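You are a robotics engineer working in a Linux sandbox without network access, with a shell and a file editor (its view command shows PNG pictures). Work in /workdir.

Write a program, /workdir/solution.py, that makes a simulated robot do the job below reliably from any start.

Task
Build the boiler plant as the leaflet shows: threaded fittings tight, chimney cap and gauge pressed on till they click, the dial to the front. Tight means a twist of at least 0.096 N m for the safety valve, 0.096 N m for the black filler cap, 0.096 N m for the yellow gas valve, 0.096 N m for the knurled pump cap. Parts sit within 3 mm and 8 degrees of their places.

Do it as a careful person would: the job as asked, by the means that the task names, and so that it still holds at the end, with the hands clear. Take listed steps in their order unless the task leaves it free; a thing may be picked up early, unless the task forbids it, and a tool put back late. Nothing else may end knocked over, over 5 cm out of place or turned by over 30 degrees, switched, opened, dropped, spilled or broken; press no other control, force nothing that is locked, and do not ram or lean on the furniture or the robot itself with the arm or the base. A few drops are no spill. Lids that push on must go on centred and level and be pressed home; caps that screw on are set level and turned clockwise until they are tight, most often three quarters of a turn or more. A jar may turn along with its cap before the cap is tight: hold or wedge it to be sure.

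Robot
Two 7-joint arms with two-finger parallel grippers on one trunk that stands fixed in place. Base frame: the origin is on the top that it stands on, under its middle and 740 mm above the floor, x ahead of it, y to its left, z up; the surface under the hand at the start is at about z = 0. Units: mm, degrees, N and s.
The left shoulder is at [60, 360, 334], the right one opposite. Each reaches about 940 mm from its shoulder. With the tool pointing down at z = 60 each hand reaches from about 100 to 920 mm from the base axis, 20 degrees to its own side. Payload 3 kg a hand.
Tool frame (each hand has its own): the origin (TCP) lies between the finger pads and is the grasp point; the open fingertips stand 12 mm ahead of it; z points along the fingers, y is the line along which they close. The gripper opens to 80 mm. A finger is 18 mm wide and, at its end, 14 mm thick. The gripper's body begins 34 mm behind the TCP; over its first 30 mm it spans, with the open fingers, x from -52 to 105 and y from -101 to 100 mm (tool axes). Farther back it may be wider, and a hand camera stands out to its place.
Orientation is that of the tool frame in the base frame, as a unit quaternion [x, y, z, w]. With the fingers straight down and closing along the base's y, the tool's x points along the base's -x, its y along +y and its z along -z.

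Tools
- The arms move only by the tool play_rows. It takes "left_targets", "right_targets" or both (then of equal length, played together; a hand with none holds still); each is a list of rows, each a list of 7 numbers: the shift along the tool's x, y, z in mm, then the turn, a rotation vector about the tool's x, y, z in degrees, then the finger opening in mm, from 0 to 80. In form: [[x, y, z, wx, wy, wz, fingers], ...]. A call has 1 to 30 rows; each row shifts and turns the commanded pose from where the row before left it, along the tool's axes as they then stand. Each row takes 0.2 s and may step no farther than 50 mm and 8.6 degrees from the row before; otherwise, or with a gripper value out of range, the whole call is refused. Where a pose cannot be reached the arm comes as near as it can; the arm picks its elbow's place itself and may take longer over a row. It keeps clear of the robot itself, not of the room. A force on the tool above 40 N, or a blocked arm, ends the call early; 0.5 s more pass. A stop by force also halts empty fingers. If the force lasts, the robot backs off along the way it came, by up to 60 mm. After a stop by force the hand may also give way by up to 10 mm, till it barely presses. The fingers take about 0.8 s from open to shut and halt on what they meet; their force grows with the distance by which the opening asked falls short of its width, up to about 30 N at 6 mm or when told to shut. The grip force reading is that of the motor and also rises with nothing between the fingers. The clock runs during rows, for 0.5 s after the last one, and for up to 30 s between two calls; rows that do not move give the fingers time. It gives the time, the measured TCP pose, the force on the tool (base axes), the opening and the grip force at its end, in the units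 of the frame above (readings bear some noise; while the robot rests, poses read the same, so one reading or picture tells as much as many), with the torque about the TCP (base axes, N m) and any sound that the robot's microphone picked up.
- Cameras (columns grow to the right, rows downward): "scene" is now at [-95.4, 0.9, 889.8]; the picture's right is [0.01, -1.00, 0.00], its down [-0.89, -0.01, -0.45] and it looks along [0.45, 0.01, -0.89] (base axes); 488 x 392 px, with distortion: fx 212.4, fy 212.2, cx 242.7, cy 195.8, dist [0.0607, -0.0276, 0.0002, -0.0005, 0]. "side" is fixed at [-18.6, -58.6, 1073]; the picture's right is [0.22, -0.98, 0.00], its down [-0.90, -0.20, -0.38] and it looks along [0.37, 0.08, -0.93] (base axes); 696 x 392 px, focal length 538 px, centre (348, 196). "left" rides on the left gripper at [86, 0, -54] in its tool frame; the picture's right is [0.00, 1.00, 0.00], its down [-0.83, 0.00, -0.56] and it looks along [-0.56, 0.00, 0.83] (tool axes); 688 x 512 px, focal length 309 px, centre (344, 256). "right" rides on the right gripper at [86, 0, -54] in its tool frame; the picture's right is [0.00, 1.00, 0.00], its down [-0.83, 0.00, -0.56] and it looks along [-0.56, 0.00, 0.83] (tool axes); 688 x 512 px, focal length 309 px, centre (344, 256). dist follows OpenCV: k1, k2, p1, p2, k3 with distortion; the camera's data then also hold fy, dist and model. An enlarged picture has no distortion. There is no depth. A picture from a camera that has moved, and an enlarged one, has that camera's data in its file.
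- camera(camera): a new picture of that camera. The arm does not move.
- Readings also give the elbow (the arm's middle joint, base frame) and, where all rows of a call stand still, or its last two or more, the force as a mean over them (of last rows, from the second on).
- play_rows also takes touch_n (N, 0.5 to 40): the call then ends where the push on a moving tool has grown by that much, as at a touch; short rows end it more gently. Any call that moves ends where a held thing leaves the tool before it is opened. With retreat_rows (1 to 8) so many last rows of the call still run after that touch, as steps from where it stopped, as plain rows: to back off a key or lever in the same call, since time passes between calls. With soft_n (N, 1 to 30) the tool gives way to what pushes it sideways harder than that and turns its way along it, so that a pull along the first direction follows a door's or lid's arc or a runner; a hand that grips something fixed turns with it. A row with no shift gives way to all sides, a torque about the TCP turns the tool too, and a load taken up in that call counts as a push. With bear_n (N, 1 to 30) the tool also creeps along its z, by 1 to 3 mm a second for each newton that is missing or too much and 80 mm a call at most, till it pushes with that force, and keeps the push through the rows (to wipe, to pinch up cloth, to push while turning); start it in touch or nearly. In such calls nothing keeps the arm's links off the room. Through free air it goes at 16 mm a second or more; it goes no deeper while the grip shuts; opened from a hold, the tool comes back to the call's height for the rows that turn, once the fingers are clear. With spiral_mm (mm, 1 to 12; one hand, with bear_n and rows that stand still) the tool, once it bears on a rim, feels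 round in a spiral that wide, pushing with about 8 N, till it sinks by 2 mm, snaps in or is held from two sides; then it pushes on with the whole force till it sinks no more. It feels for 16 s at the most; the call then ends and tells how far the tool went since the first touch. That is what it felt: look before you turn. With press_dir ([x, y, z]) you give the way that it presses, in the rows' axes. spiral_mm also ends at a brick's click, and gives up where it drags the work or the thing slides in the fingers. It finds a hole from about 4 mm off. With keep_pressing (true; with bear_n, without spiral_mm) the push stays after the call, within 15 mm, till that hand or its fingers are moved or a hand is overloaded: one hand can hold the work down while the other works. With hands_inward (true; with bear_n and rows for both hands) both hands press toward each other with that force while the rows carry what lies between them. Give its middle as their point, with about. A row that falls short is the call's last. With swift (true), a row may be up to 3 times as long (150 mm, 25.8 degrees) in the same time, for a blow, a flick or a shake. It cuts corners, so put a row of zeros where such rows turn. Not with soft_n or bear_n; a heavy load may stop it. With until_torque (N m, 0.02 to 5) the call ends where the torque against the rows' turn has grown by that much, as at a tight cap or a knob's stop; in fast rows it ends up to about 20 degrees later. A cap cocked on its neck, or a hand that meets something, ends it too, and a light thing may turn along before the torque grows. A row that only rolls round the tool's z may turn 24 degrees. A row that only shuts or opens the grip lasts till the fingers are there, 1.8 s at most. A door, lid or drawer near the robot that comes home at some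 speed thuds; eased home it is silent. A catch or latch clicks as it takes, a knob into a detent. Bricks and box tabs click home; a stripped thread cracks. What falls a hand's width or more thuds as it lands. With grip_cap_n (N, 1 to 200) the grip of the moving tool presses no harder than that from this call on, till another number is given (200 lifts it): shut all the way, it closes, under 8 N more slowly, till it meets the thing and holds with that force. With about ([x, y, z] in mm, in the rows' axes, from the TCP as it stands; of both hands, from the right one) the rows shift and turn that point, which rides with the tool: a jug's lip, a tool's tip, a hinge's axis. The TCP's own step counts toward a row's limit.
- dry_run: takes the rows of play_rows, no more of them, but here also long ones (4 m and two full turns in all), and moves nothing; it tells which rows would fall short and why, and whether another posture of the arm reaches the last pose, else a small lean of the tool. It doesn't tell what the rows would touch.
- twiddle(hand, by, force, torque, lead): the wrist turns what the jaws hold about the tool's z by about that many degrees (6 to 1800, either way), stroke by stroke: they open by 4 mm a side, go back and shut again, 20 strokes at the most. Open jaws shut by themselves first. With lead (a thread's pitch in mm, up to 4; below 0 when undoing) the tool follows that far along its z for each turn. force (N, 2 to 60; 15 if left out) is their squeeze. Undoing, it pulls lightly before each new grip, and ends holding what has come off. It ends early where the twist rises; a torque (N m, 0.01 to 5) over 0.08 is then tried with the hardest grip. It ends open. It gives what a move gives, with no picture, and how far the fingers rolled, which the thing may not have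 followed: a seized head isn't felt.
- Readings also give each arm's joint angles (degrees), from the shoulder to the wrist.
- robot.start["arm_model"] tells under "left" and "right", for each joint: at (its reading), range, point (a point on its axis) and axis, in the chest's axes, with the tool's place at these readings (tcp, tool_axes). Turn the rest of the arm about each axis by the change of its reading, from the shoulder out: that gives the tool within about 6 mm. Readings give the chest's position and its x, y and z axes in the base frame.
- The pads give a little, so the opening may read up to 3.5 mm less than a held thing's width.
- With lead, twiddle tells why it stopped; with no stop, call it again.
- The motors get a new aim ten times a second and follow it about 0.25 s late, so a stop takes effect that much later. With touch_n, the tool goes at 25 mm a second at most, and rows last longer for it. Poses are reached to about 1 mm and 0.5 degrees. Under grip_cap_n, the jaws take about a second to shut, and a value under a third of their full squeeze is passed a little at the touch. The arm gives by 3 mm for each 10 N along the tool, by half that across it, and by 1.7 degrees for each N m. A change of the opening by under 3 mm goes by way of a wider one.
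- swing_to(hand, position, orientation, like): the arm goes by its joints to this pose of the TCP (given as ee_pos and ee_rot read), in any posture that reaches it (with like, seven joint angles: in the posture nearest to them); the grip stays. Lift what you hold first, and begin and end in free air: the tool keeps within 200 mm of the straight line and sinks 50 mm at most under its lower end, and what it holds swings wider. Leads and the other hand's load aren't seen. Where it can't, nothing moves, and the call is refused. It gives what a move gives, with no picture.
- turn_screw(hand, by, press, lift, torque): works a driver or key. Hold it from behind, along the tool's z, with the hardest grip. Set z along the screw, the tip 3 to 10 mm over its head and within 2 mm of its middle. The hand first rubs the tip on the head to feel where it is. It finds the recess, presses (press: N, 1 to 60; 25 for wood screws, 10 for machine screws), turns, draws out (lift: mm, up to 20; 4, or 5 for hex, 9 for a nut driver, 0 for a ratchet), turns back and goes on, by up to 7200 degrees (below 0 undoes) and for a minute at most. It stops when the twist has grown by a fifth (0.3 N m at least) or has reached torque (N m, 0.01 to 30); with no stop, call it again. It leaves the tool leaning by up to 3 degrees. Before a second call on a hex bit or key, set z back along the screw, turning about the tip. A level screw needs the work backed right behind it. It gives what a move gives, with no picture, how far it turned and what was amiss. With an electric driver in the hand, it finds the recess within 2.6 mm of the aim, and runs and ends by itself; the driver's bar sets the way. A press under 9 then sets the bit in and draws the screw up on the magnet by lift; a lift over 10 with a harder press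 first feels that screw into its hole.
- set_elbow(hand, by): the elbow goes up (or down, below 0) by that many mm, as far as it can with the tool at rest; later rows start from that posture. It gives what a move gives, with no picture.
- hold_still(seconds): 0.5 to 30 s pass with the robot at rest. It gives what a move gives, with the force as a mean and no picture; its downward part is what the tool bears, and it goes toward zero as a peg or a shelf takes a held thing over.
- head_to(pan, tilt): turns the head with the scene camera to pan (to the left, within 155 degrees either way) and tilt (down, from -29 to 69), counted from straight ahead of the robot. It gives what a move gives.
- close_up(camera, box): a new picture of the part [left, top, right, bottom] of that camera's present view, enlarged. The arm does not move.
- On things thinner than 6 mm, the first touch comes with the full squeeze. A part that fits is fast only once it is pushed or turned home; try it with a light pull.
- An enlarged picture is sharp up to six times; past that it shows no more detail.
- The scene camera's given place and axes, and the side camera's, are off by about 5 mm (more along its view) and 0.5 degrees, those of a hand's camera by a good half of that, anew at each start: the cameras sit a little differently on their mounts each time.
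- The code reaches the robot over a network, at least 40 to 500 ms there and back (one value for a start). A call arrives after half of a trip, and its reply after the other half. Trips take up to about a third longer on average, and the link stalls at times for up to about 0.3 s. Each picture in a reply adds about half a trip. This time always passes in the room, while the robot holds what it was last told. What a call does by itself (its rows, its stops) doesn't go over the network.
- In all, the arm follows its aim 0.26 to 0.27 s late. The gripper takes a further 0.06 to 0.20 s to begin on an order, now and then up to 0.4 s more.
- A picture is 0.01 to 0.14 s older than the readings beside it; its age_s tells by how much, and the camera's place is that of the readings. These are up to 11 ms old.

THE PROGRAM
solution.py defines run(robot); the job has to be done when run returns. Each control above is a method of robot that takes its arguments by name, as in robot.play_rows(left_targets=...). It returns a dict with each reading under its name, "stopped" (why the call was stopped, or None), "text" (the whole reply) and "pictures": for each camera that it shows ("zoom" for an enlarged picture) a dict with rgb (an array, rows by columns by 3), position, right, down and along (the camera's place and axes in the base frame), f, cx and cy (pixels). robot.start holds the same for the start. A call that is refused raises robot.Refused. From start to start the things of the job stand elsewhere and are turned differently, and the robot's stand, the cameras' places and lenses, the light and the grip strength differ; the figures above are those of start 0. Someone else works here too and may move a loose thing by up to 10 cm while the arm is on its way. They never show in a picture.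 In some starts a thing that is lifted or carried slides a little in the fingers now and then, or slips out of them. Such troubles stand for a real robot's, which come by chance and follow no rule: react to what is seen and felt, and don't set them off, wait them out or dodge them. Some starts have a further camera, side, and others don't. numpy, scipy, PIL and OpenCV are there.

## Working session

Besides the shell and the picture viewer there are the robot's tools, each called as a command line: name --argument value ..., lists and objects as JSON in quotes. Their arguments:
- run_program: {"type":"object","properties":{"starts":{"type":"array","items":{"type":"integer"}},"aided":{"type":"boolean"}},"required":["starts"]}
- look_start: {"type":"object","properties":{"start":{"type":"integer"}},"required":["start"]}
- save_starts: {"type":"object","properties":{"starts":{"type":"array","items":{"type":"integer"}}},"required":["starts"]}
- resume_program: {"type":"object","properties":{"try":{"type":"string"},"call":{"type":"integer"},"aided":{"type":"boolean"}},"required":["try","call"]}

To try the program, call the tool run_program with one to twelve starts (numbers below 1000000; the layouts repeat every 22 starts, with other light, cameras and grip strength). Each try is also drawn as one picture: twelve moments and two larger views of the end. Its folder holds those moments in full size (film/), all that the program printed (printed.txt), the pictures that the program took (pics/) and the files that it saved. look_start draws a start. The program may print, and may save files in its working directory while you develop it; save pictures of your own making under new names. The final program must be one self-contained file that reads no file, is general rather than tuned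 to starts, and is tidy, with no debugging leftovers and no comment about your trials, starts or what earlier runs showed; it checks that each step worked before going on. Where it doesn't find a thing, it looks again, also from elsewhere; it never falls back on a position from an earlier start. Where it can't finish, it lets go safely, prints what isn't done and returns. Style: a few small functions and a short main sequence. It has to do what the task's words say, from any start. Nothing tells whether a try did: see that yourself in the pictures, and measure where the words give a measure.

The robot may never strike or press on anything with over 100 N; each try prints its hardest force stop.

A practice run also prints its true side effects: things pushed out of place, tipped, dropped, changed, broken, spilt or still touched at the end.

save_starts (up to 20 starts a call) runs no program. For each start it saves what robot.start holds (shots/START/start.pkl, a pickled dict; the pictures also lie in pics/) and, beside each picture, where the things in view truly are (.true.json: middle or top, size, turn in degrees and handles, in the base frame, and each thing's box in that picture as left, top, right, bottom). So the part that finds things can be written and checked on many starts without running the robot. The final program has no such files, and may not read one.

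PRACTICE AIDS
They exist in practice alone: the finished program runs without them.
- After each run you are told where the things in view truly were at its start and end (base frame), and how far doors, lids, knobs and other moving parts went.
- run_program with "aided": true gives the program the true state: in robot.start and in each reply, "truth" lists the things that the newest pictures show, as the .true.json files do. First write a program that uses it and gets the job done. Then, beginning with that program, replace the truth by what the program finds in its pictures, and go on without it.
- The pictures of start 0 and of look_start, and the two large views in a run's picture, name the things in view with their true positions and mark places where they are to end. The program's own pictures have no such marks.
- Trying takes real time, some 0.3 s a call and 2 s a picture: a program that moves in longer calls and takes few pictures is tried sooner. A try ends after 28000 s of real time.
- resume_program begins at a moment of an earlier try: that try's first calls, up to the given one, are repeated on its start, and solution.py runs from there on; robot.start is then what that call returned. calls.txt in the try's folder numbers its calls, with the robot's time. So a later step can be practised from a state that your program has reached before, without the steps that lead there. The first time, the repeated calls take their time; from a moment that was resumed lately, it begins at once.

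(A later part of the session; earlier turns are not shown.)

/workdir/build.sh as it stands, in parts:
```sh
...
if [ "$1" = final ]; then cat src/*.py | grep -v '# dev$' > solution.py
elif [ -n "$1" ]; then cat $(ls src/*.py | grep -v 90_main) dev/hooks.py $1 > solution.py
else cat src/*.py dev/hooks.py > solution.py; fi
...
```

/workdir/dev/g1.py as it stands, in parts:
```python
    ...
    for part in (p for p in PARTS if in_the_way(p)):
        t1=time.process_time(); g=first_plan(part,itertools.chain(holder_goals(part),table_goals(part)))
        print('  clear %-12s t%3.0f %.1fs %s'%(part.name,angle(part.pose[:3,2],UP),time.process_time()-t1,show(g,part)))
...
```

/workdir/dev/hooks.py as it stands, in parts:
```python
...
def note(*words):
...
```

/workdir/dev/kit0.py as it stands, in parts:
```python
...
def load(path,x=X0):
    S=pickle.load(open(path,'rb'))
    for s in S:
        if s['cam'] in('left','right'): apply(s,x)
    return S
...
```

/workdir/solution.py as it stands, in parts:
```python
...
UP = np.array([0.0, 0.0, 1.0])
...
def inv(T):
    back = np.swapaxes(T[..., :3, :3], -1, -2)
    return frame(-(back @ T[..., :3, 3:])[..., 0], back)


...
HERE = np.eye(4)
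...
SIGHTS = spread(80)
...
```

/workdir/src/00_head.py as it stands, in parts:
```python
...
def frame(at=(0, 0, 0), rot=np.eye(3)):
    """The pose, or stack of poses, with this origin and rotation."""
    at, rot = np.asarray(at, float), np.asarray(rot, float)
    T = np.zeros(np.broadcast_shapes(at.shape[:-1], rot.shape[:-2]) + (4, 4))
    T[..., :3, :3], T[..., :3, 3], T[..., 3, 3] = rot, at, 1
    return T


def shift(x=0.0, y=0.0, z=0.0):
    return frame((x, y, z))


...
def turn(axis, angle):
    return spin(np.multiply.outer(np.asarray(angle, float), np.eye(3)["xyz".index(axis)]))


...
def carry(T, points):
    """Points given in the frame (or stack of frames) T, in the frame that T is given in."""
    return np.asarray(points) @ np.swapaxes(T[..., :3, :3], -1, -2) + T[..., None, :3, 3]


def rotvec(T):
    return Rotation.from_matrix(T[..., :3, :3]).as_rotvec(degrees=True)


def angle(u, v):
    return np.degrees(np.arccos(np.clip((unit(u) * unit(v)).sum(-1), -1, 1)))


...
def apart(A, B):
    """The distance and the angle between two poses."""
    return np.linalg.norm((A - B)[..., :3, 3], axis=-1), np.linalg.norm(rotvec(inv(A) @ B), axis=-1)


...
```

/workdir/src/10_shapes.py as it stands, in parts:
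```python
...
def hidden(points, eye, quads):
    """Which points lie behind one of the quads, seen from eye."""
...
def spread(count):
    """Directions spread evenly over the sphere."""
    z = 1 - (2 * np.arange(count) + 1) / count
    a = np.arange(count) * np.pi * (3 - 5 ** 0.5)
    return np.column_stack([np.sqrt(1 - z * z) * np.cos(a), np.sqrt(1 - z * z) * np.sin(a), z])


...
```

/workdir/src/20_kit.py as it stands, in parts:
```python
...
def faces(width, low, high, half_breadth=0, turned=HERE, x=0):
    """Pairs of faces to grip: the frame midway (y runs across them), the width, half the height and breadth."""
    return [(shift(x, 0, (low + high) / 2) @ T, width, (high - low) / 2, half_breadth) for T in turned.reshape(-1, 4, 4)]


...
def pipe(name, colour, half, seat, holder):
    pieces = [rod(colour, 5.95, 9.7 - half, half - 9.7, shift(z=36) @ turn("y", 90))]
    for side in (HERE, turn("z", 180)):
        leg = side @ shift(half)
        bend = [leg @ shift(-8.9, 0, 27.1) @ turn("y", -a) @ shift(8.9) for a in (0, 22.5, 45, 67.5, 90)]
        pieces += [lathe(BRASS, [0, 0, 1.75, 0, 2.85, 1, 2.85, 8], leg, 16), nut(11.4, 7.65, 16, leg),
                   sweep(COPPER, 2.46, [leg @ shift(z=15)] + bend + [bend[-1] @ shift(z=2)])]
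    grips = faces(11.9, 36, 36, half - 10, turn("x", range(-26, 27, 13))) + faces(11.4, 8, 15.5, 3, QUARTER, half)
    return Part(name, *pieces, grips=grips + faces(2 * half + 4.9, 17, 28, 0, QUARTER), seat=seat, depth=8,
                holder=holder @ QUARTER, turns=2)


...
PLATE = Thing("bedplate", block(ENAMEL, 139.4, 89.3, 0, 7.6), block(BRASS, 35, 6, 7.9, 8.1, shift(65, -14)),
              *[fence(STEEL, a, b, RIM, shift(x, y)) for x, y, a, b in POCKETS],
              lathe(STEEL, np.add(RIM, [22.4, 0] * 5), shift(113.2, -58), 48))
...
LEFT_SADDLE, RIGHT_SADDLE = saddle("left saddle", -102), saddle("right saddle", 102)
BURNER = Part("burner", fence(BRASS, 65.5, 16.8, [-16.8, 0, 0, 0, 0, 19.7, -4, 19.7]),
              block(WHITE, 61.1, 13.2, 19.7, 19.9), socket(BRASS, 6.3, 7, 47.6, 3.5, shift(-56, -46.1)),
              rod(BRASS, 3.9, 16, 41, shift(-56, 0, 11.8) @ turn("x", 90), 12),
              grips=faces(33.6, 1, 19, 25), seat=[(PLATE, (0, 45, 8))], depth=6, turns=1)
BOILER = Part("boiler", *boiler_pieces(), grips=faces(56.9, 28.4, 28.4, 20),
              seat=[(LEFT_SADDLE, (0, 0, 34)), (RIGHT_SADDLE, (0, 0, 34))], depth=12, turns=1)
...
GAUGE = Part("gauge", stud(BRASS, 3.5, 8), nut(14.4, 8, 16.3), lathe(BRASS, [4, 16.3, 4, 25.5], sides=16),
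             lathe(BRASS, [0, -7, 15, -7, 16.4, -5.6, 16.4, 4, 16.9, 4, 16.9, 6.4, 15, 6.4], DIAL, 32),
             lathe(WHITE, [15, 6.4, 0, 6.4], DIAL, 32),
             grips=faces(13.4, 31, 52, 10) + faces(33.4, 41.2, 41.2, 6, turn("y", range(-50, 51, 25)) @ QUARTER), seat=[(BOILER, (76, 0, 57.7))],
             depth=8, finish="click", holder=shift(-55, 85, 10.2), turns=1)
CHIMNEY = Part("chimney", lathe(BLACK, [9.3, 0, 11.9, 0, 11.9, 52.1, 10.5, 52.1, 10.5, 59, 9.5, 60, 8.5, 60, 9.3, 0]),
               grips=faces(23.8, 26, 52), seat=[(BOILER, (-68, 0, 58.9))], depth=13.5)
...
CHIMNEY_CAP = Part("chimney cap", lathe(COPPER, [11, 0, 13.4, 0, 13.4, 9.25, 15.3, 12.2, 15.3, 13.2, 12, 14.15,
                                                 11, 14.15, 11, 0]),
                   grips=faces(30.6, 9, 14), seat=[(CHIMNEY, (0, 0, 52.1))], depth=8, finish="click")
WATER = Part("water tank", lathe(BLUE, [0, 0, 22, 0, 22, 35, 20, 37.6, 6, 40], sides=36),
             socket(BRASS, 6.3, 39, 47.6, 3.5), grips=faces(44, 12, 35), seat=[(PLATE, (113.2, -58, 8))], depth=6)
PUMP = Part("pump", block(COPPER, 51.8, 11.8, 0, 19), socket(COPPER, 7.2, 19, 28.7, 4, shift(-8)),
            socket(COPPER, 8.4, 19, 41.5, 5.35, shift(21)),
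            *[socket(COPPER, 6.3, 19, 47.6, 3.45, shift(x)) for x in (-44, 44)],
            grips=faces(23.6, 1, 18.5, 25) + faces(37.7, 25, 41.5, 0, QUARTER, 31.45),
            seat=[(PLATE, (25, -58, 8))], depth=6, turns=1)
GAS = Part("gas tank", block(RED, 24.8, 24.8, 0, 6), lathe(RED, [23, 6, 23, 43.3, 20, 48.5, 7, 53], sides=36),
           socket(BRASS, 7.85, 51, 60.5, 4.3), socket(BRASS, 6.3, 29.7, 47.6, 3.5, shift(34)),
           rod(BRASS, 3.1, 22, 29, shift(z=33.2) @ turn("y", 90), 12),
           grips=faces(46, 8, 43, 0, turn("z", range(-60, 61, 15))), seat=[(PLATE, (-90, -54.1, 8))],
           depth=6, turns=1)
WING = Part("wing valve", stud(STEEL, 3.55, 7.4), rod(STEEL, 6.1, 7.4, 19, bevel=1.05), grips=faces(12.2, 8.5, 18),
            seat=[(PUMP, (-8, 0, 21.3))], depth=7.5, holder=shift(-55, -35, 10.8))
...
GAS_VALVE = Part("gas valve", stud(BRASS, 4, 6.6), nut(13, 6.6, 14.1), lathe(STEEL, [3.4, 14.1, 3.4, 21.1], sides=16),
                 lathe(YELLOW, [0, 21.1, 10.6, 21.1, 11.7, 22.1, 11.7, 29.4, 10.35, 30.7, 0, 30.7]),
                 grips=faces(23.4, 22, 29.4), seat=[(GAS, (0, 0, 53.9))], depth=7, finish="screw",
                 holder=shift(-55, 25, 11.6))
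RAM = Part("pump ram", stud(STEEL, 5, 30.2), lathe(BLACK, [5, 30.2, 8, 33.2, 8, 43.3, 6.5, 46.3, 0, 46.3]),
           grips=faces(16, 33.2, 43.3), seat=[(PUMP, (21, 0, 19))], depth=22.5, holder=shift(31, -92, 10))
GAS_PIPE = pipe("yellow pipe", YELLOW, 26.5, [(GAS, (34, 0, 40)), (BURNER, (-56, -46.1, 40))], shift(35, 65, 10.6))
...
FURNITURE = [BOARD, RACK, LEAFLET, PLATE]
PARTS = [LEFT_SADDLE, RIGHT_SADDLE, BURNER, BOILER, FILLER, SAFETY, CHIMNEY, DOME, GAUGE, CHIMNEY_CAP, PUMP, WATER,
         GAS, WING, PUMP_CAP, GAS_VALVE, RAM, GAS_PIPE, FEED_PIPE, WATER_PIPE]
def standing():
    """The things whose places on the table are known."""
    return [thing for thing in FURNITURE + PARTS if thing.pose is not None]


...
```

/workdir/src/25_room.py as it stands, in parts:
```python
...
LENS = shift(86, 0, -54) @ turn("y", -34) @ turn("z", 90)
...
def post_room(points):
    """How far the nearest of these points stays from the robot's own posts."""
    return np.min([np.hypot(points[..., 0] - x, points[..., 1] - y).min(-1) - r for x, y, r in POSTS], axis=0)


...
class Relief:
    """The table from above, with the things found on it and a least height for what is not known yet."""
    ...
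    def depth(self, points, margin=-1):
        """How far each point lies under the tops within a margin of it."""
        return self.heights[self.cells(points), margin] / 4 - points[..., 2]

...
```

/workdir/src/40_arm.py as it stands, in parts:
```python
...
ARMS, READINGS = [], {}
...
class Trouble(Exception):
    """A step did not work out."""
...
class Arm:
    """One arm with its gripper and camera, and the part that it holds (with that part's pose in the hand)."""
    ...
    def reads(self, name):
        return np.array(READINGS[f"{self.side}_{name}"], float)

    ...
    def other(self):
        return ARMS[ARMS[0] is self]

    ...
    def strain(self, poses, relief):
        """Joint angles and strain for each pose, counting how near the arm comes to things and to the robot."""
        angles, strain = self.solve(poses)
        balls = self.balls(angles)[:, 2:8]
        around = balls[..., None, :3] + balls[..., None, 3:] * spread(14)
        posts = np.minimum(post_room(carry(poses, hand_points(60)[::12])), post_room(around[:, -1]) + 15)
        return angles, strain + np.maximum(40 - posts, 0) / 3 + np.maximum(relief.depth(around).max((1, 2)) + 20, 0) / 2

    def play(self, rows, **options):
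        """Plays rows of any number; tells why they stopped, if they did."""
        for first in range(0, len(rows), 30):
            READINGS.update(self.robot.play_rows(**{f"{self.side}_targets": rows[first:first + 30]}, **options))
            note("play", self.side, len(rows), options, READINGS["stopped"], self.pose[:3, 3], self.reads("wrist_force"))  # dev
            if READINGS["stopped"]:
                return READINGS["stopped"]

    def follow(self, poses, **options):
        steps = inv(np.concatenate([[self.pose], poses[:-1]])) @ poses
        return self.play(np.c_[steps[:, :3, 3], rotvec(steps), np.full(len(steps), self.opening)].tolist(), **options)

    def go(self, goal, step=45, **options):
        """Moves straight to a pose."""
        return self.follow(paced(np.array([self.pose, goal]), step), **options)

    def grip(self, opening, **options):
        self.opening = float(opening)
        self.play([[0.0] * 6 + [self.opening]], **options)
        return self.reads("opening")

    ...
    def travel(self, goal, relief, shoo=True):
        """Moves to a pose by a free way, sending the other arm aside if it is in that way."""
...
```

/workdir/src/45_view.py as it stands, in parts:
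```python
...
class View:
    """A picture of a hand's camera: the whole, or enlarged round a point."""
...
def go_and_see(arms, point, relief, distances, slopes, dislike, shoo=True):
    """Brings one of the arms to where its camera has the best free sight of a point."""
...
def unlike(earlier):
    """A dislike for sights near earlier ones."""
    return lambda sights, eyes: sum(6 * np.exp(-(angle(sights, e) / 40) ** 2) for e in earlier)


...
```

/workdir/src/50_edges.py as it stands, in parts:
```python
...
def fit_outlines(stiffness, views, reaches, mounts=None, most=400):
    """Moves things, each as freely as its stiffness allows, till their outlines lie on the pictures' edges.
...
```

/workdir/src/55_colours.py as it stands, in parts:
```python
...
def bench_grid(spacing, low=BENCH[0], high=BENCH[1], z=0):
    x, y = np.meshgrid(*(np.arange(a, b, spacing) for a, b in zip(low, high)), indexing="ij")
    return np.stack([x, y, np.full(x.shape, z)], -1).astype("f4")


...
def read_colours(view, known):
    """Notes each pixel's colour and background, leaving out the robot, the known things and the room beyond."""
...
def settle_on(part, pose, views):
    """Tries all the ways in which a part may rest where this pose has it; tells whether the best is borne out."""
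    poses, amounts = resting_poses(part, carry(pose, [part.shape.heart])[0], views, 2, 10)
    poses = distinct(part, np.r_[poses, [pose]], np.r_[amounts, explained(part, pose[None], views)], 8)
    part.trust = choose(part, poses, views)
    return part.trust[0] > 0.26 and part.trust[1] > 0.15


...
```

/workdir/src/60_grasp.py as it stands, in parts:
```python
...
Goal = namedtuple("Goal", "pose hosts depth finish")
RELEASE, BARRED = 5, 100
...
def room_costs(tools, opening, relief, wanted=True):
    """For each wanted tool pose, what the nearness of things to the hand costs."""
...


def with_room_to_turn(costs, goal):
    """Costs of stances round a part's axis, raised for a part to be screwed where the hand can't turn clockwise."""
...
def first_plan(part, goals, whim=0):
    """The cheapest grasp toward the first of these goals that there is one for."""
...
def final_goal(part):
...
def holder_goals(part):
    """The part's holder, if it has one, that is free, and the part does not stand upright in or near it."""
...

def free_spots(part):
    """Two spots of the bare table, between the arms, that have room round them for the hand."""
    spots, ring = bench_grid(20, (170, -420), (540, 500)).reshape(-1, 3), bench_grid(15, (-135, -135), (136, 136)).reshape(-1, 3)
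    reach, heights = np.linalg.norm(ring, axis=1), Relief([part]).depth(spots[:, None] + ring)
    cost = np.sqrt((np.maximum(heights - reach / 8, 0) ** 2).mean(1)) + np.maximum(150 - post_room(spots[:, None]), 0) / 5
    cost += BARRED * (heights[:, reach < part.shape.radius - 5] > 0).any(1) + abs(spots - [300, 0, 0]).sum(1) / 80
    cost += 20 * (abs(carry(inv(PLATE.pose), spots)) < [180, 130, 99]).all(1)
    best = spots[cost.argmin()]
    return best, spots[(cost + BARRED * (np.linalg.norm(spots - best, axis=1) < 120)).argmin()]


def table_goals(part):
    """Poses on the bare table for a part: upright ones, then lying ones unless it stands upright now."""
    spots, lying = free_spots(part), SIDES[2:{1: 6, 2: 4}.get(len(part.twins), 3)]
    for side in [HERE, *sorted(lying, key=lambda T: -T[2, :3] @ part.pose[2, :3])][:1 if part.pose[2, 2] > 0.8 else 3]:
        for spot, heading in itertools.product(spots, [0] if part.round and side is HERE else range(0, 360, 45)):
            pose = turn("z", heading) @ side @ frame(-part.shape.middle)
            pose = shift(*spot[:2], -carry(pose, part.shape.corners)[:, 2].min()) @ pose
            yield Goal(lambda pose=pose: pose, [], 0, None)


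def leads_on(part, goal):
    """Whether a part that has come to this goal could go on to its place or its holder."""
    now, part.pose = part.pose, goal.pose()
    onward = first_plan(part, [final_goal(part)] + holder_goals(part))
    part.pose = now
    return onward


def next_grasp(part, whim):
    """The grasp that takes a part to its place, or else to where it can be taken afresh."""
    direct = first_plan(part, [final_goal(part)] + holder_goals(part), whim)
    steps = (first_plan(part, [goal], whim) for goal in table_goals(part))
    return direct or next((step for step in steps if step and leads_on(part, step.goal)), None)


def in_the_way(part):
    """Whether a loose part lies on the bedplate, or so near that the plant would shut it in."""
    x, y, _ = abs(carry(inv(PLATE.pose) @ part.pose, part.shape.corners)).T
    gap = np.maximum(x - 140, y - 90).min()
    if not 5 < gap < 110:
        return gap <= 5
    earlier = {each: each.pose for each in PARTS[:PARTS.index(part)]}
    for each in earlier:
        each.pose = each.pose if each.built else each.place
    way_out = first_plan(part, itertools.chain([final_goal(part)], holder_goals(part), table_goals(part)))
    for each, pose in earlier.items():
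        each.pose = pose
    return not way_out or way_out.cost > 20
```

```bash
cd /workdir; export OMP_NUM_THREADS=1 OPENBLAS_NUM_THREADS=1; python3 - <<'E'
p='src/40_arm.py'; s=open(p).read()
s=s.replace("np.maximum(40 - posts, 0) / 3","np.maximum(26 - posts, 0) / 3")
open(p,'w').write(s)
p='src/60_grasp.py'; s=open(p).read()
a=s.index('def free_spots'); b=s.index('def leads_on')
s=s[:a]+'''def free_spots(part):
    """Three flat spots off the bedplate that have room round them for the hand; a board's edge gives the most."""
    relief, spots = Relief([part]), bench_grid(15, (170, -450), (560, 520)).reshape(-1, 3)
    spots[:, 2], ring = relief.depth(spots, 0), bench_grid(12, (-132, -132), (133, 133)).reshape(-1, 3)
    reach, heights = np.linalg.norm(ring, axis=1), relief.depth(spots[:, None] + ring, 5)
    cost = np.sqrt((np.maximum(heights + 10 - reach / 20, 0) ** 2).mean(1)) + np.maximum(150 - post_room(spots[:, None]), 0) / 5
    under = relief.depth(spots[:, None] + (part.shape.radius + 3) * np.r_[SIGHTS, SIGHTS / 2] * [1, 1, 0], 0)
    cost += BARRED * ((abs(under) > 0.6).any(1) | (spots[:, 2] > 11)) + abs(spots - [300, 0, 0]).sum(1) / 100
    cost += BARRED * (abs(carry(inv(PLATE.pose), spots)) < [170, 120, 99]).all(1)
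    for _ in range(3):
        spot = spots[cost.argmin()]
        cost += BARRED * (np.linalg.norm(spots - spot, axis=1) < 150)
        yield spot


def table_goals(part):
    """Poses at free spots for a part: upright ones, then lying ones unless it stands upright now."""
    spots, lying = list(free_spots(part)), SIDES[2:{1: 6, 2: 4}.get(len(part.twins), 3)]
    for side in [HERE, *sorted(lying, key=lambda T: -T[2, :3] @ part.pose[2, :3])][:1 if part.pose[2, 2] > 0.8 else 2]:
        for spot, heading in itertools.product(spots, [0] if part.round and side is HERE else range(0, 360, 45)):
            pose = turn("z", heading) @ side @ frame(-part.shape.middle)
            pose = frame(spot - UP * carry(pose, part.shape.corners)[:, 2].min()) @ pose
            yield Goal(lambda pose=pose: pose, [], 0, None)


'''+s[b:]
open(p,'w').write(s)
p='src/20_kit.py'; s=open(p).read()
s=s.replace("grips=faces(12.2, 8.5, 18)","grips=faces(12.2, 8.5, 18)")
open(p,'w').write(s)
E
(python3 dev/g1.py 0 1 2 3 4 5 6 > tmp/o1.txt 2>&1 & python3 dev/g1.py 7 8 9 10 15 18 19 > tmp/o2.txt 2>&1; wait); cat tmp/o1.txt tmp/o2.txt | grep -v -E "clear.* t  0 .*holder"
```

```text
== layout 0
  clear yellow pipe  t 70 1.2s holder 28.7 r w11/27 lean31/40
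  blue pipe    [ 486. -315.   21.] t 70 2.5s holder 10.5 l w49/65 lean20/50 > final 8.0 r w12/28 lean13/13 > 
  total 82s
== layout 1
  clear dome         t 91 1.7s table 18.6 l w30/46 lean31/60
  clear gas valve    t  0 0.7s table 7.0 l w23/39 lean20/20
  clear white pipe   t 67 0.3s holder 14.9 l w69/80 lean13/55
  filler cap   [ 298. -374.   19.] t 91 4.0s table 10.1 l w19/26 lean4/6 > final 13.2 r w19/35 lean40/50 > 
  gauge        [ 305. -323.   20.] t 79 0.3s final 18.0 r w33/49 lean35/56 > 
  total 18s
== layout 2
  boiler       [469. 451.  47.] t  0 0.1s final 22.5 l w57/73 lean15/15 > 
  total 15s
== layout 3
  wing valve   [ 605. -410.    6.] t 88 35.5s NONE > 
  total 44s
== layout 4
  dome         [ 173. -367.   15.] t  0 1.0s final 13.3 l w30/46 lean25/25 > 
  pump         [163. 237.  27.] t 26 0.6s table 5.8 r w38/54 lean4/30 > final 3.5 r w38/54 lean0/0 > 
  total 11s
== layout 5
  left saddle  [184. 338.  10.] t 91 2.1s table 7.7 r w60/76 lean4/5 > final 14.1 r w60/76 lean50/40 > 
  pump         [586. 414.  25.] t  0 0.7s final 13.9 l w38/54 lean10/10 > 
  gas tank     [166. 474.  36.] t 15 0.6s final 18.3 l w46/62 lean54/60 > 
  total 16s
== layout 6
  clear yellow pipe  t 78 0.2s table 16.0 r w58/74 lean20/60
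  clear white pipe   t 99 8.9s NONE
  clear blue pipe    t 82 0.5s holder 18.5 l w49/65 lean32/50
  filler cap   [ 266. -226.   19.] t 90 4.9s table 5.7 l w19/26 lean0/4 > final 13.4 l w19/35 lean25/65 > 
  total 25s
== layout 7
  burner       [212. 489.  25.] t  0 0.4s final 15.2 l w34/50 lean40/40 > 
  safety valve [251.  21.   8.] t 93 1.9s table 6.4 l w14/30 lean3/1 > final 12.8 l w14/30 lean55/35 > 
  yellow pipe  [ 612. -289.    7.] t 91 1.5s table 20.3 r w58/74 lean51/40 > final 4.4 r w12/28 lean5/5 > 
  total 19s
== layout 8
  white pipe   [ 519. -424.   17.] t 69 0.7s table 13.9 r w69/76 lean40/30 > final 3.8 r w12/28 lean0/0 > 
  total 9s
== layout 9
  total 12s
== layout 10
  blue pipe    [ 193. -335.    7.] t 92 4.5s NONE > 
  total 17s
== layout 15
  clear wing valve   t179 1.2s NONE
  clear yellow pipe  t114 1.0s table 14.1 l w11/27 lean4/20
  clear blue pipe    t  0 0.6s table 7.9 l w12/28 lean40/40
  yellow pipe  [305. 510.   7.] t 90 2.6s table 20.1 l w11/27 lean50/40 > final 4.4 r w12/28 lean5/5 > 
  total 17s
== layout 18
  clear white pipe   t108 1.3s table 10.6 l w11/27 lean13/5
  white pipe   [ 290. -435.    7.] t 90 0.7s table 22.4 r w11/27 lean50/40 > final 6.4 l w12/28 lean5/5 > 
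  total 14s
== layout 19
  pump         [145. 235.  25.] t  0 0.6s table 6.2 r w38/54 lean10/10 > final 3.5 r w38/54 lean0/0 > 
  total 17s
```

```bash
cd /workdir; export OMP_NUM_THREADS=1 OPENBLAS_NUM_THREADS=1; python3 - <<'E'
p='src/60_grasp.py'; s=open(p).read()
a=s.index('def leads_on'); b=s.index('def in_the_way')
s=s[:a]+'''def leads_on(part, goal):
    """Whether a part that has come to this goal could go on to its place or its holder, or be stood up."""
    now, part.pose = part.pose, goal.pose()
    upright = itertools.islice(table_goals(part), 0 if part.pose[2, 2] > 0.8 else 2)
    onward = first_plan(part, [final_goal(part), *holder_goals(part), *upright])
    part.pose = now
    return onward


def grasp_aside(part, whim=0):
    """The grasp that takes a part to its holder or to a free spot, where it can be taken afresh."""
    steps = (first_plan(part, [goal], whim) for goal in itertools.chain(holder_goals(part), table_goals(part)))
    return next((step for step in steps if step and (step.goal.hosts or leads_on(part, step.goal))), None)


def next_grasp(part, whim):
    return first_plan(part, [final_goal(part)], whim) or grasp_aside(part, whim)


'''+s[b:]
s=s.replace("first_plan(part, itertools.chain([final_goal(part)], holder_goals(part), table_goals(part)))","first_plan(part, [final_goal(part), *itertools.islice(table_goals(part), 1)])")
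open(p,'w').write(s)
p='dev/g1.py'; s=open(p).read()
s=s.replace("g=first_plan(part,itertools.chain(holder_goals(part),table_goals(part)))","g=grasp_aside(part)")
open(p,'w').write(s)
E
(python3 dev/g1.py 0 3 > tmp/o1.txt 2>&1 & python3 dev/g1.py 15 > tmp/o2.txt 2>&1; wait); cat tmp/o1.txt tmp/o2.txt | grep -v -E "clear.* t  0 .*holder"
python3 dev/g3.py 10 "blue pipe" 1 | cut -c1-100| awk 'NR<7 || NR%4==0'; cp tmp/a.png tmp/b.png;  python3 dev/g3.py 6 "white pipe" | cut -c1-100 | awk 'NR<7 || NR%5==0'; python3 -c "
import cv2,numpy as np; cv2.imwrite('tmp/a.png',np.vstack([cv2.imread('tmp/b.png'),cv2.imread('tmp/a.png')]))"
```

```text
== layout 0
  clear yellow pipe  t 70 1.5s holder 28.7 r w11/27 lean31/40
  blue pipe    [ 486. -315.   21.] t 70 1.8s holder 10.5 l w49/65 lean20/50 > final 8.0 r w12/28 lean13/13 > 
  total 27s
== layout 3
  wing valve   [ 605. -410.    6.] t 88 7.6s table 8.6 r w12/28 lean2/4 > table 24.1 l w12/28 lean50/40 > final 8.9 r w12/28 lean5/5 > 
  total 17s
== layout 15
  clear wing valve   t179 1.4s NONE
  clear yellow pipe  t114 2.3s table 14.1 l w11/27 lean4/20
  clear blue pipe    t  0 1.8s table 7.9 l w12/28 lean40/40
  yellow pipe  [305. 510.   7.] t 90 2.9s table 20.1 l w11/27 lean50/40 > final 4.4 r w12/28 lean5/5 > 
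  total 26s
[[  -0.74   -0.03   -0.67  207.1 ]
 [  -0.67    0.02    0.74 -350.23]
 [  -0.      1.     -0.03    7.77]
 [   0.      0.      0.      1.  ]] 0.5346984789414897
12106 holds 718
881 w 48.9 n 2 lean 43 own 135 flaw 7.2 fing -7.2 body 1.4 reach [231.3 216.9]
884 w 48.9 n 1 lean 33 own 125 flaw 6.4 fing -7.8 body -7.5 reach [228.6 218.3]
888 w 48.9 n 3 lean 23 own 115 flaw 9.2 fing -5.7 body 12.6 reach [113.1 219.6]
892 w 48.9 n 3 lean 13 own 105 flaw 7.5 fing -5.4 body 20.0 reach [115.  226.6]
896 w 48.9 n 3 lean 3 own 95 flaw 6.0 fing -5.2 body 20.0 reach [118.7 230.3]
900 w 48.9 n 7 lean 7 own 85 flaw 6.0 fing -5.8 body 20.0 reach [125.6 237.1]
908 w 48.9 n 1 lean 27 own 65 flaw 9.5 fing -7.2 body 20.0 reach [132.  243.6]
920 w 48.9 n 3 lean 57 own 35 flaw 5.8 fing -7.3 body -5.5 reach [135.7 240.7]
947 w 48.9 n 4 lean 62 own 30 flaw 8.9 fing -7.2 body -11.3 reach [139.3 240.7]
960 w 48.9 n 1 lean 27 own 65 flaw 9.5 fing -7.2 body 12.5 reach [131.3 248.7]
968 w 48.9 n 7 lean 7 own 85 flaw 6.0 fing -5.8 body 20.0 reach [123.2 234.8]
972 w 48.9 n 3 lean 3 own 95 flaw 6.0 fing -5.2 body 20.0 reach [119.1 230.7]
976 w 48.9 n 3 lean 13 own 105 flaw 7.5 fing -5.4 body 20.0 reach [115.9 227.5]
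980 w 48.9 n 3 lean 23 own 115 flaw 9.2 fing -5.7 body 20.0 reach [113.9 220.3]
984 w 48.9 n 1 lean 33 own 125 flaw 6.4 fing -7.8 body 12.5 reach [229.4 219. ]
[[ -0.94   0.34  -0.01 481.91]
 [  0.04   0.16   0.99 119.66]
 [  0.33   0.93  -0.16  19.31]
 [  0.     0.     0.     1.  ]] 0.0
15978 holds 864
805 w 11.4 n 8 lean 132 own 35 flaw 7.1 fing -47.9 body -196.6 reach [109.7 109.7]
813 w 11.4 n 8 lean 149 own 55 flaw 2.3 fing -42.7 body -194.9 reach [109.9 109.9]
818 w 11.4 n 15 lean 158 own 70 flaw 5.8 fing -50.0 body -198.9 reach [109.7 109.7]
823 w 11.4 n 26 lean 160 own 80 flaw 2.3 fing -40.8 body -193.9 reach [109.4 109.4]
828 w 11.4 n 38 lean 20 own 95 flaw 8.4 fing 8.0 body -12.1 reach [  2.1 208. ]
833 w 11.4 n 33 lean 20 own 105 flaw 8.7 fing 9.4 body -10.7 reach [5.3 2.1]
838 w 11.4 n 22 lean 28 own 120 flaw 6.6 fing 8.0 body -10.6 reach [  2.8 208.9]
843 w 11.4 n 44 lean 35 own 130 flaw 8.8 fing 8.2 body -11.6 reach [209.2   3.7]
848 w 11.4 n 34 lean 48 own 145 flaw 6.1 fing 8.0 body -15.0 reach [  4.4 210.5]
```

View /workdir/tmp/a.png

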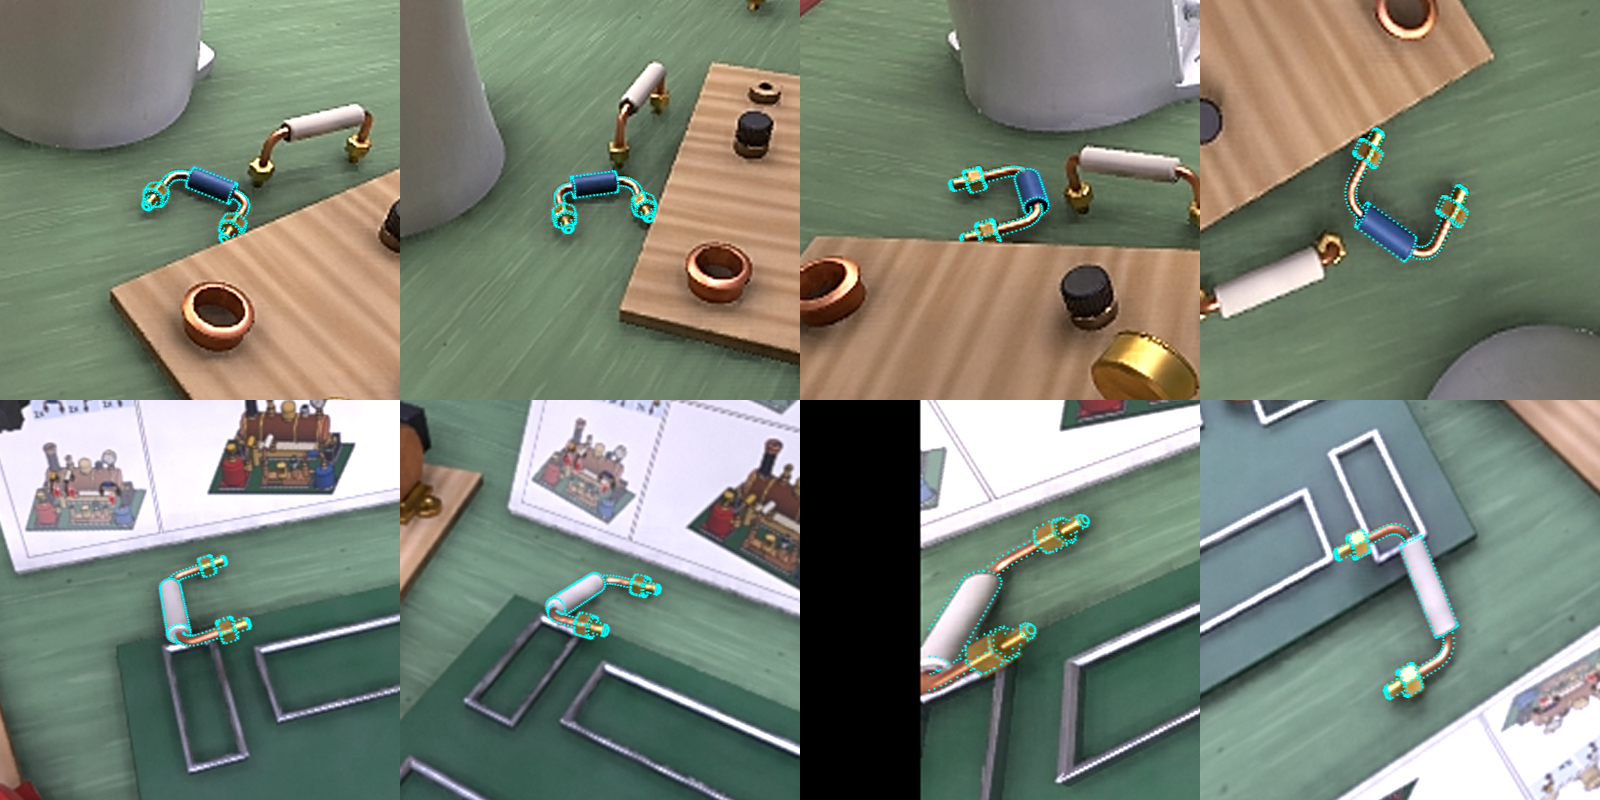

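```bash
cd /workdir; export OMP_NUM_THREADS=1 OPENBLAS_NUM_THREADS=1; python3 - <<'E'
p='src/20_kit.py'; s=open(p).read()
s=s.replace('turn("x", range(-26, 27, 13))','turn("x", np.add.outer([0, 90], range(-26, 27, 13)).ravel())')
s=s.replace("grips=faces(12.2, 8.5, 18)","grips=faces(12.2, 8.5, 18) + faces(7.1, 1, 7)")
open(p,'w').write(s)
E
(python3 dev/g1.py 6 10 > tmp/o1.txt 2>&1 & python3 dev/g1.py 15 3 > tmp/o2.txt 2>&1; wait); cat tmp/o1.txt tmp/o2.txt | grep -v -E "clear.* t  0 .*holder"; python3 dev/g3.py 15 "wing valve" | cut -c1-100| awk 'NR<7 || NR%3==0'; grep -n "def pipe" -A12 src/20_kit.py
```

```text
== layout 6
  clear yellow pipe  t 78 1.4s table 16.0 r w58/74 lean20/60
  clear white pipe   t 99 2.8s table 9.4 l w12/19 lean22/0
  clear blue pipe    t 82 1.4s holder 18.5 l w49/65 lean32/50
  filler cap   [ 266. -226.   19.] t 90 5.9s table 5.7 l w19/26 lean0/4 > final 13.4 l w19/35 lean25/65 > 
  white pipe   [215. -15.   7.] t 90 2.7s table 21.7 r w11/27 lean30/60 > final 3.9 l w12/28 lean0/0 > 
  total 32s
== layout 10
  blue pipe    [ 193. -335.    7.] t 92 11.3s table 14.6 l w12/28 lean5/5 > holder 16.1 r w49/65 lean55/35 > final 6.8 l w12/28 lean13/13 > 
  total 25s
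== layout 15
  clear wing valve   t179 2.9s NONE
  clear yellow pipe  t114 2.5s table 14.1 l w11/27 lean4/20
  clear blue pipe    t  0 2.0s table 7.9 l w12/28 lean40/40
  yellow pipe  [305. 510.   7.] t 90 3.1s table 20.1 l w11/27 lean50/40 > final 4.4 r w12/28 lean5/5 > 
  total 27s
== layout 3
  wing valve   [ 605. -410.    6.] t 88 9.9s table 8.6 r w12/28 lean2/4 > table 24.1 l w12/28 lean50/40 > final 8.9 r w12/28 lean5/5 > 
  total 21s
[[   1.      0.08    0.01  390.07]
 [   0.08   -1.     -0.   -214.26]
 [   0.01    0.     -1.     19.05]
 [   0.      0.      0.      1.  ]] 0.0
2014 holds 111
0 w 12.2 n 10 lean 5 own 175 flaw 5.3 fing 3.4 body 12.8 reach [1.3 0.7]
3 w 12.2 n 5 lean 20 own 160 flaw 5.3 fing 1.9 body 5.3 reach [5.9 1.4]
6 w 12.2 n 5 lean 35 own 145 flaw 5.5 fing 2.0 body 1.3 reach [5.6 2.3]
9 w 12.2 n 5 lean 50 own 130 flaw 6.4 fing 3.9 body -4.2 reach [218.    3.4]
12 w 12.2 n 4 lean 65 own 115 flaw 8.2 fing 2.8 body -21.3 reach [245.6   4.5]
65 w 12.2 n 6 lean 30 own 150 flaw 5.2 fing 1.1 body 0.9 reach [  1.6 207.7]
68 w 12.2 n 8 lean 15 own 165 flaw 5.3 fing 2.1 body 8.0 reach [  0.7 206.9]
71 w 12.2 n 3 lean 1 own 180 flaw 5.2 fing 3.0 body 8.0 reach [0.6 0.7]
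74 w 7.1 n 7 lean 15 own 165 flaw 8.2 fing 5.0 body 8.0 reach [206.5   0.9]
77 w 7.1 n 8 lean 30 own 150 flaw 7.2 fing 5.0 body 8.0 reach [1.6 2.2]
80 w 7.1 n 1 lean 45 own 135 flaw 6.1 fing 5.0 body 5.0 reach [208.4   3.3]
83 w 7.1 n 1 lean 60 own 120 flaw 8.1 fing 8.0 body -6.4 reach [232.1   4.2]
136 w 7.1 n 9 lean 36 own 145 flaw 6.8 fing 3.2 body 2.0 reach [  7.  210.6]
139 w 7.1 n 7 lean 20 own 160 flaw 5.4 fing 5.5 body 9.4 reach [  1.  207.2]
142 w 7.1 n 5 lean 5 own 175 flaw 4.9 fing 5.0 body 13.0 reach [0.3 6.7]
55:def pipe(name, colour, half, seat, holder):
56-    pieces = [rod(colour, 5.95, 9.7 - half, half - 9.7, shift(z=36) @ turn("y", 90))]
57-    for side in (HERE, turn("z", 180)):
58-        leg = side @ shift(half)
59-        bend = [leg @ shift(-8.9, 0, 27.1) @ turn("y", -a) @ shift(8.9) for a in (0, 22.5, 45, 67.5, 90)]
60-        pieces += [lathe(BRASS, [0, 0, 1.75, 0, 2.85, 1, 2.85, 8], leg, 16), nut(11.4, 7.65, 16, leg),
61-                   sweep(COPPER, 2.46, [leg @ shift(z=15)] + bend + [bend[-1] @ shift(z=2)])]
62-    grips = faces(11.9, 36, 36, half - 10, turn("x", np.add.outer([0, 90], range(-26, 27, 13)).ravel())) + faces(11.4, 8, 15.5, 3, QUARTER, half)
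63-    return Part(name, *pieces, grips=grips + faces(2 * half + 4.9, 17, 28, 0, QUARTER), seat=seat, depth=8,
64-                holder=holder @ QUARTER, turns=2)
65-
66-
67-def boiler_pieces():
```

```bash
cd /workdir; export OMP_NUM_THREADS=1 OPENBLAS_NUM_THREADS=1; python3 - <<'E'
p='src/60_grasp.py'; s=open(p).read()
s=s.replace('''    """Poses at free spots for a part: upright ones, then lying ones unless it stands upright now."""
    spots, lying = list(free_spots(part)), SIDES[2:{1: 6, 2: 4}.get(len(part.twins), 3)]
    for side in [HERE, *sorted(lying, key=lambda T: -T[2, :3] @ part.pose[2, :3])][:1 if part.pose[2, 2] > 0.8 else 2]:
''','''    """Poses at free spots for a part: upright ones, then lying ones, or for one on its head, tipping ones."""
    spots, lying = list(free_spots(part)), SIDES[2:{1: 6, 2: 4}.get(len(part.twins), 3)]
    lying = turn("y", 120) if part.pose[2, 2] < -0.8 else lying[np.argmax(lying[:, 2, :3] @ part.pose[2, :3])]
    for side in [HERE] if part.pose[2, 2] > 0.8 else [HERE, lying]:
''')
s=s.replace("return next((step for step in steps if step and (step.goal.hosts or leads_on(part, step.goal))), None)",
"return next((step for step in steps if step and (step.goal.hosts or part.pose[2, 2] < -0.8 or leads_on(part, step.goal))), None)")
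open(p,'w').write(s)

p='src/45_view.py'; s=open(p).read()
s+='''

def close_look(point, radius, earlier, without=(), arms=ARMS, targets=None):
    """One more enlarged picture of a point, with a free sight and from another side than these; none if it can't be had."""
    bodies = [(thing.shape, thing.pose) for thing in standing() if thing not in without]
    bodies += arms[0].other.solids if len(arms) == 1 else []
    quads = np.concatenate([carry(pose, shape.quads) for shape, pose in bodies])
    targets = point + radius / 4 * spread(6) * [1, 1, 0] if targets is None else targets

    def dislike(sights, eyes):
        blocked = np.mean([hidden(eyes, target, quads) for target in targets], axis=0)
        return 12 * blocked + unlike([eye - point for eye in earlier])(sights, eyes) + np.linalg.norm(eyes - point, axis=1) / 100

    distances = np.array([180, 240, 320]) + radius / 2
    arm = go_and_see(arms, point, Relief(), distances, [32, 45, 58], dislike, shoo=len(arms) > 1)
    return [View(arm, point, radius)] if arm else []
'''
open(p,'w').write(s)

p='dev/hooks.py'; s=open(p).read()
s+='''

def save_state(path):
    _pickle.dump(dict(poses={t.name: t.pose for t in FURNITURE + PARTS}, built=[t.name for t in PARTS if t.built], mounts=[a.mount for a in ARMS],
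                      gains=[a.gains for a in ARMS], bench=BENCH.copy()), open(path, "wb"))


def load_state(path):
    d = _pickle.load(open(path, "rb"))
    for t in FURNITURE + PARTS:
        t.pose, t.built = d["poses"][t.name], t.name in d["built"]
    for a, m, g in zip(ARMS, d["mounts"], d["gains"]):
        a.mount, a.gains = m, g
    BENCH[:] = d["bench"]


class Counted:
    def __init__(self, robot):
        self.robot, self.start, self.count, self.Refused = robot, robot.start, 0, robot.Refused

    def __getattr__(self, name):
        def call(**kw):
            self.count += 1
            return getattr(self.robot, name)(**kw)
        return call


def off(part, pose):
    """Error of a part against a pose, for the log."""
    d = inv(pose) @ part.pose
    return "d%s tilt %.1f yaw %.1f" % (d[:3, 3].round(2), angle(d[:3, 2], UP), rotvec(d)[2])
'''
open(p,'w').write(s)
p='dev/p4.py'; s=open(p).read()
s+="    save_state(f'/workdir/data/state{n}.pkl')\n"
open(p,'w').write(s)
p='src/40_arm.py'; s=open(p).read()
s=s.replace('''note("play", self.side, len(rows), options, READINGS["stopped"], self.pose[:3, 3], self.reads("wrist_force"))  # dev''',
'''note("  play", self.side, len(rows), options or "", READINGS["stopped"] or "", self.pose[:3, 3], "F", self.reads("wrist_force"), "T", self.reads("torque"), "w", self.reads("opening"), *[l for l in READINGS["text"].splitlines() if ":" not in l[:22] or "sound" in l])  # dev''')
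open(p,'w').write(s)
E
cat > src/70_skills.py <<'E'


# ---------------------------------------------------------------- taking and setting parts

SEATED = play(1.5, 0.5, 0.4, 1)


def stand_up(part, views):
    """Takes a part that seems nearly upright to be just that."""
    if angle(part.pose[:3, 2], UP) < 4:
        part.pose = frame(part.middle) @ turn("z", rotvec(part.pose)[2]) @ frame(-part.shape.middle)
        return fit_outlines({part: play(3, 3, 0.3, 10)}, views, (2, 1))


def inspect(part):
    """Looks closely at a loose part from two sides and settles its pose; returns the pictures."""
    views, expected = [], part.pose
    for _ in range(2):
        views += close_look(part.middle, part.shape.radius + 18, [view.eye for view in views], [part])
    part.pose = None
    for view in views:
        read_colours(view, standing())
    if not views or not settle_on(part, expected, views):
        part.pose = expected
        raise Trouble(f"the {part.name} is not where it was")
    stand_up(part, views)
    note("inspect", part.name, part.trust, off(part, expected))  # dev
    return views


def pick(part, grasp, views):
    """Comes over a part, makes sure that it is still there, and takes it."""
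    arm, inside = grasp.arm, carry(inv(grasp.pose), part.shape.cloud)
    back = shift(z=inside[abs(inside[:, 0]) < 15, 2].min() - 22)
    arm.opening = grasp.opening
    arm.travel(part.pose @ grasp.pose @ back, Relief())
    view, expected = View(arm, part.middle, part.shape.radius + 12), part.pose
    near = play(3, 1, 1, 0.1 if part.round else 3)
    support = fit_outlines({part: near}, [view], (3, 1.5))[part][0]
    note("hover", part.name, support, off(part, expected))  # dev
    if support < 0.15:
        raise Trouble(f"the {part.name} is not under the hand")
    fit_outlines({part: near}, views + [view], (2, 1))
    note("  joint", off(part, expected))  # dev
    goal = part.pose @ grasp.pose
    if arm.go(goal, 5, touch_n=5) and apart(arm.pose, goal)[0] > 3:
        arm.go(arm.pose @ back)
        raise Trouble(f"the hand met something on its way to the {part.name}")
    arm.settle(goal, 0.8)
    x, _, z = (inv(arm.pose) @ goal)[:3, 3]
    width = arm.grip(0)
    note("gripped", part.name, width, grasp.width, x, z, arm.reads("grip_force"))  # dev
    if not -4.5 < width - grasp.width < 2.5:
        arm.grip(max(grasp.opening, min(width + 6, 80)))
        arm.go(arm.pose @ back)
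        raise Trouble(f"the fingers did not close on the {part.name} as they should")
    arm.load, arm.hold, part.pose = part, shift(x, 0, z) @ inv(grasp.pose), None
    arm.go(shift(z=25) @ arm.pose, 10)


def sight_load(arm, goal, helped, reaches):
    """Finds how the held part lies in the hand and where its hosts are, from the hands' cameras."""
    part, tip = arm.load, goal.pose()[:3, 3] + UP * goal.depth
    part.pose = expected = arm.pose @ arm.hold
    centre, radius = (tip + part.middle) / 2, part.shape.radius + 25
    views = [View(each, centre, radius) for each in ([arm, arm.other] if helped else [arm])]
    before = {host: host.pose for host in goal.hosts}  # dev
    in_hand = play((3, 0.4), 3, (1.5, 6), 2, arm.pose)
    support = fit_outlines({part: in_hand, **{host: SEATED for host in goal.hosts}}, views, reaches)
    note("sight", part.name, "%.2f %d" % support[part], (inv(arm.pose) @ part.pose @ inv(expected) @ arm.pose)[:3, 3], rotvec(inv(arm.pose) @ part.pose @ inv(expected) @ arm.pose), *["| %s %.2f %s" % (h.name, support[h][0], off(h, before[h])) for h in goal.hosts], [v.offset for v in views])  # dev
    arm.hold, part.pose = inv(arm.pose) @ part.pose, None


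def put(arm, grasp):
    """Brings the held part to its goal, sets it there and lets go."""
    part, goal, relief = arm.load, grasp.goal, Relief()
    twists = turn("z", range(0, 360, 5)) if part.round else part.twins
    tools = goal.pose() @ twists @ inv(arm.hold)
    costs = room_costs(tools, grasp.width + RELEASE, relief) + arm.strain(tools, relief)[1] + 5 * abs(tools[:, 2, 1])
    twist = twists[with_room_to_turn(costs, goal).argmin()]

    def above(height):
        return shift(z=height) @ goal.pose() @ twist @ inv(arm.hold)

    arm.travel(above(goal.depth + 14), relief)
    mouth = goal.pose()[:3, 3] + UP * (goal.depth + 3)
    helped = close_look(mouth, part.shape.radius + 25, [(arm.pose @ LENS)[:3, 3]], arms=[arm.other], targets=mouth + np.outer([0, 15], UP))
    sight_load(arm, goal, helped, (6, 3, 1.5, 1))
    arm.go(above(goal.depth + 4), 5)
    sight_load(arm, goal, helped, (2, 1))
    arm.go(above(goal.depth + 3), 5)
    arm.settle(above(goal.depth + 3), 0.4)
    note("aligned", (inv(above(0)) @ arm.pose)[:3, 3], rotvec(inv(above(0)) @ arm.pose))  # dev
    arm.go(above(-2), 2, touch_n=5)
    short = (arm.pose - above(0))[2, 3]
    note("lowered", part.name, (arm.pose - above(0))[:3, 3])  # dev
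    down = (-arm.pose[2, :3]).tolist()
    if short > 1.2 and not goal.finish:
        arm.play([[0.0] * 7] * 10, bear_n=8, spiral_mm=3, press_dir=down)
        note("spiral", part.name, (arm.pose - above(0))[:3, 3])  # dev
    if goal.finish:
        finish(arm, part, goal, above)
    part.pose, arm.load = arm.pose @ arm.hold, None
    arm.grip(grasp.width + RELEASE)
    inside = carry(arm.hold, part.shape.cloud)
    arm.go(arm.pose @ shift(z=inside[abs(inside[:, 0]) < 15, 2].min() - 22), 10)
    views = [View(each, part.middle, part.shape.radius + 25) for each in ([arm, arm.other] if helped else [arm])]
    support = fit_outlines({part: play(2, 2, 2, 2), **{host: SEATED for host in goal.hosts}}, views, (4, 2, 1))
    note("placed", part.name, support[part][0], off(part, goal.pose() @ twist))  # dev
E
python3 - <<'E'
p='/workdir/src/40_arm.py'; s=open(p).read()
s=s.replace('''    def grip(self, opening''','''    def settle(self, goal, within):
        """Takes out what the tool is still off a pose."""
        for _ in range(2):
            if not np.less(apart(self.pose, goal), (within, 0.4)).all():
                self.follow(np.array([goal, goal]))

    def grip(self, opening''')
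open(p,'w').write(s)
E
cat > dev/m_t1.py <<'E'


def finish(arm, part, goal, above):
    down = (-arm.pose[2, :3]).tolist()
    if goal.finish == "click":
        for n in (5, 10, 15, 20, 25, 30):
            arm.play([[0.0] * 7] * 6, bear_n=n, press_dir=down)
            note("pressed", n, (arm.pose - above(0))[:3, 3])
    else:
        arm.play([[0.0] * 7] * 6, bear_n=4, press_dir=down)
        note("pressed", (arm.pose - above(0))[:3, 3])


def run(robot):
    n = int(_os.getcwd().split("start")[-1])
    READINGS.update(robot.start)
    ARMS[:] = [Arm(robot, "left"), Arm(robot, "right")]
    load_state(f"/workdir/data/state{n}.pkl")
    todo = {3: PARTS[:5], 9: [PUMP, WATER, GAS, WING, RAM], 10: [BURNER, GAS, GAS_PIPE, GAS_VALVE], 19: [LEFT_SADDLE, RIGHT_SADDLE, BOILER, CHIMNEY, CHIMNEY_CAP, GAUGE]}[n]
    for part in todo:
        try:
            views = inspect(part)
            grasp = next_grasp(part, 0)
            note("PLAN", part.name, grasp.cost, grasp.arm.side, grasp.width, grasp.opening, grasp.pose[:3, 3], angle(grasp.pose[:3, 2], -UP), [h.name for h in grasp.goal.hosts])
            pick(part, grasp, views)
            put(grasp.arm, grasp)
            part.built = True
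        except Trouble as e:
            note("TROUBLE", e)
E
(python3 dev/p4.py 0 1 2 3 4 5 6 > tmp/o1.txt 2>&1 & python3 dev/p4.py 7 8 9 10 15 18 19 > tmp/o2.txt 2>&1; wait); cat tmp/o1.txt tmp/o2.txt | awk 'NR%2==1{printf "%s:",$1} NR%2==0{print}'; ./build.sh dev/m_t1.py
```

```text
0:  28.9s 
1:  21.8s 
2:  22.5s 
3:  29.7s wing valve d3 t88/90 y0; 
4:  21.1s 
5:  24.5s 
6:  21.4s dome d2 t4/24 y0; 
7:  29.4s 
8:  24.2s 
9:  28.3s 
10:  22.0s wing valve d2 t5/0 y2; 
15:  20.1s 
18:  19.9s 
19:  24.2s 
1534 solution.py
```

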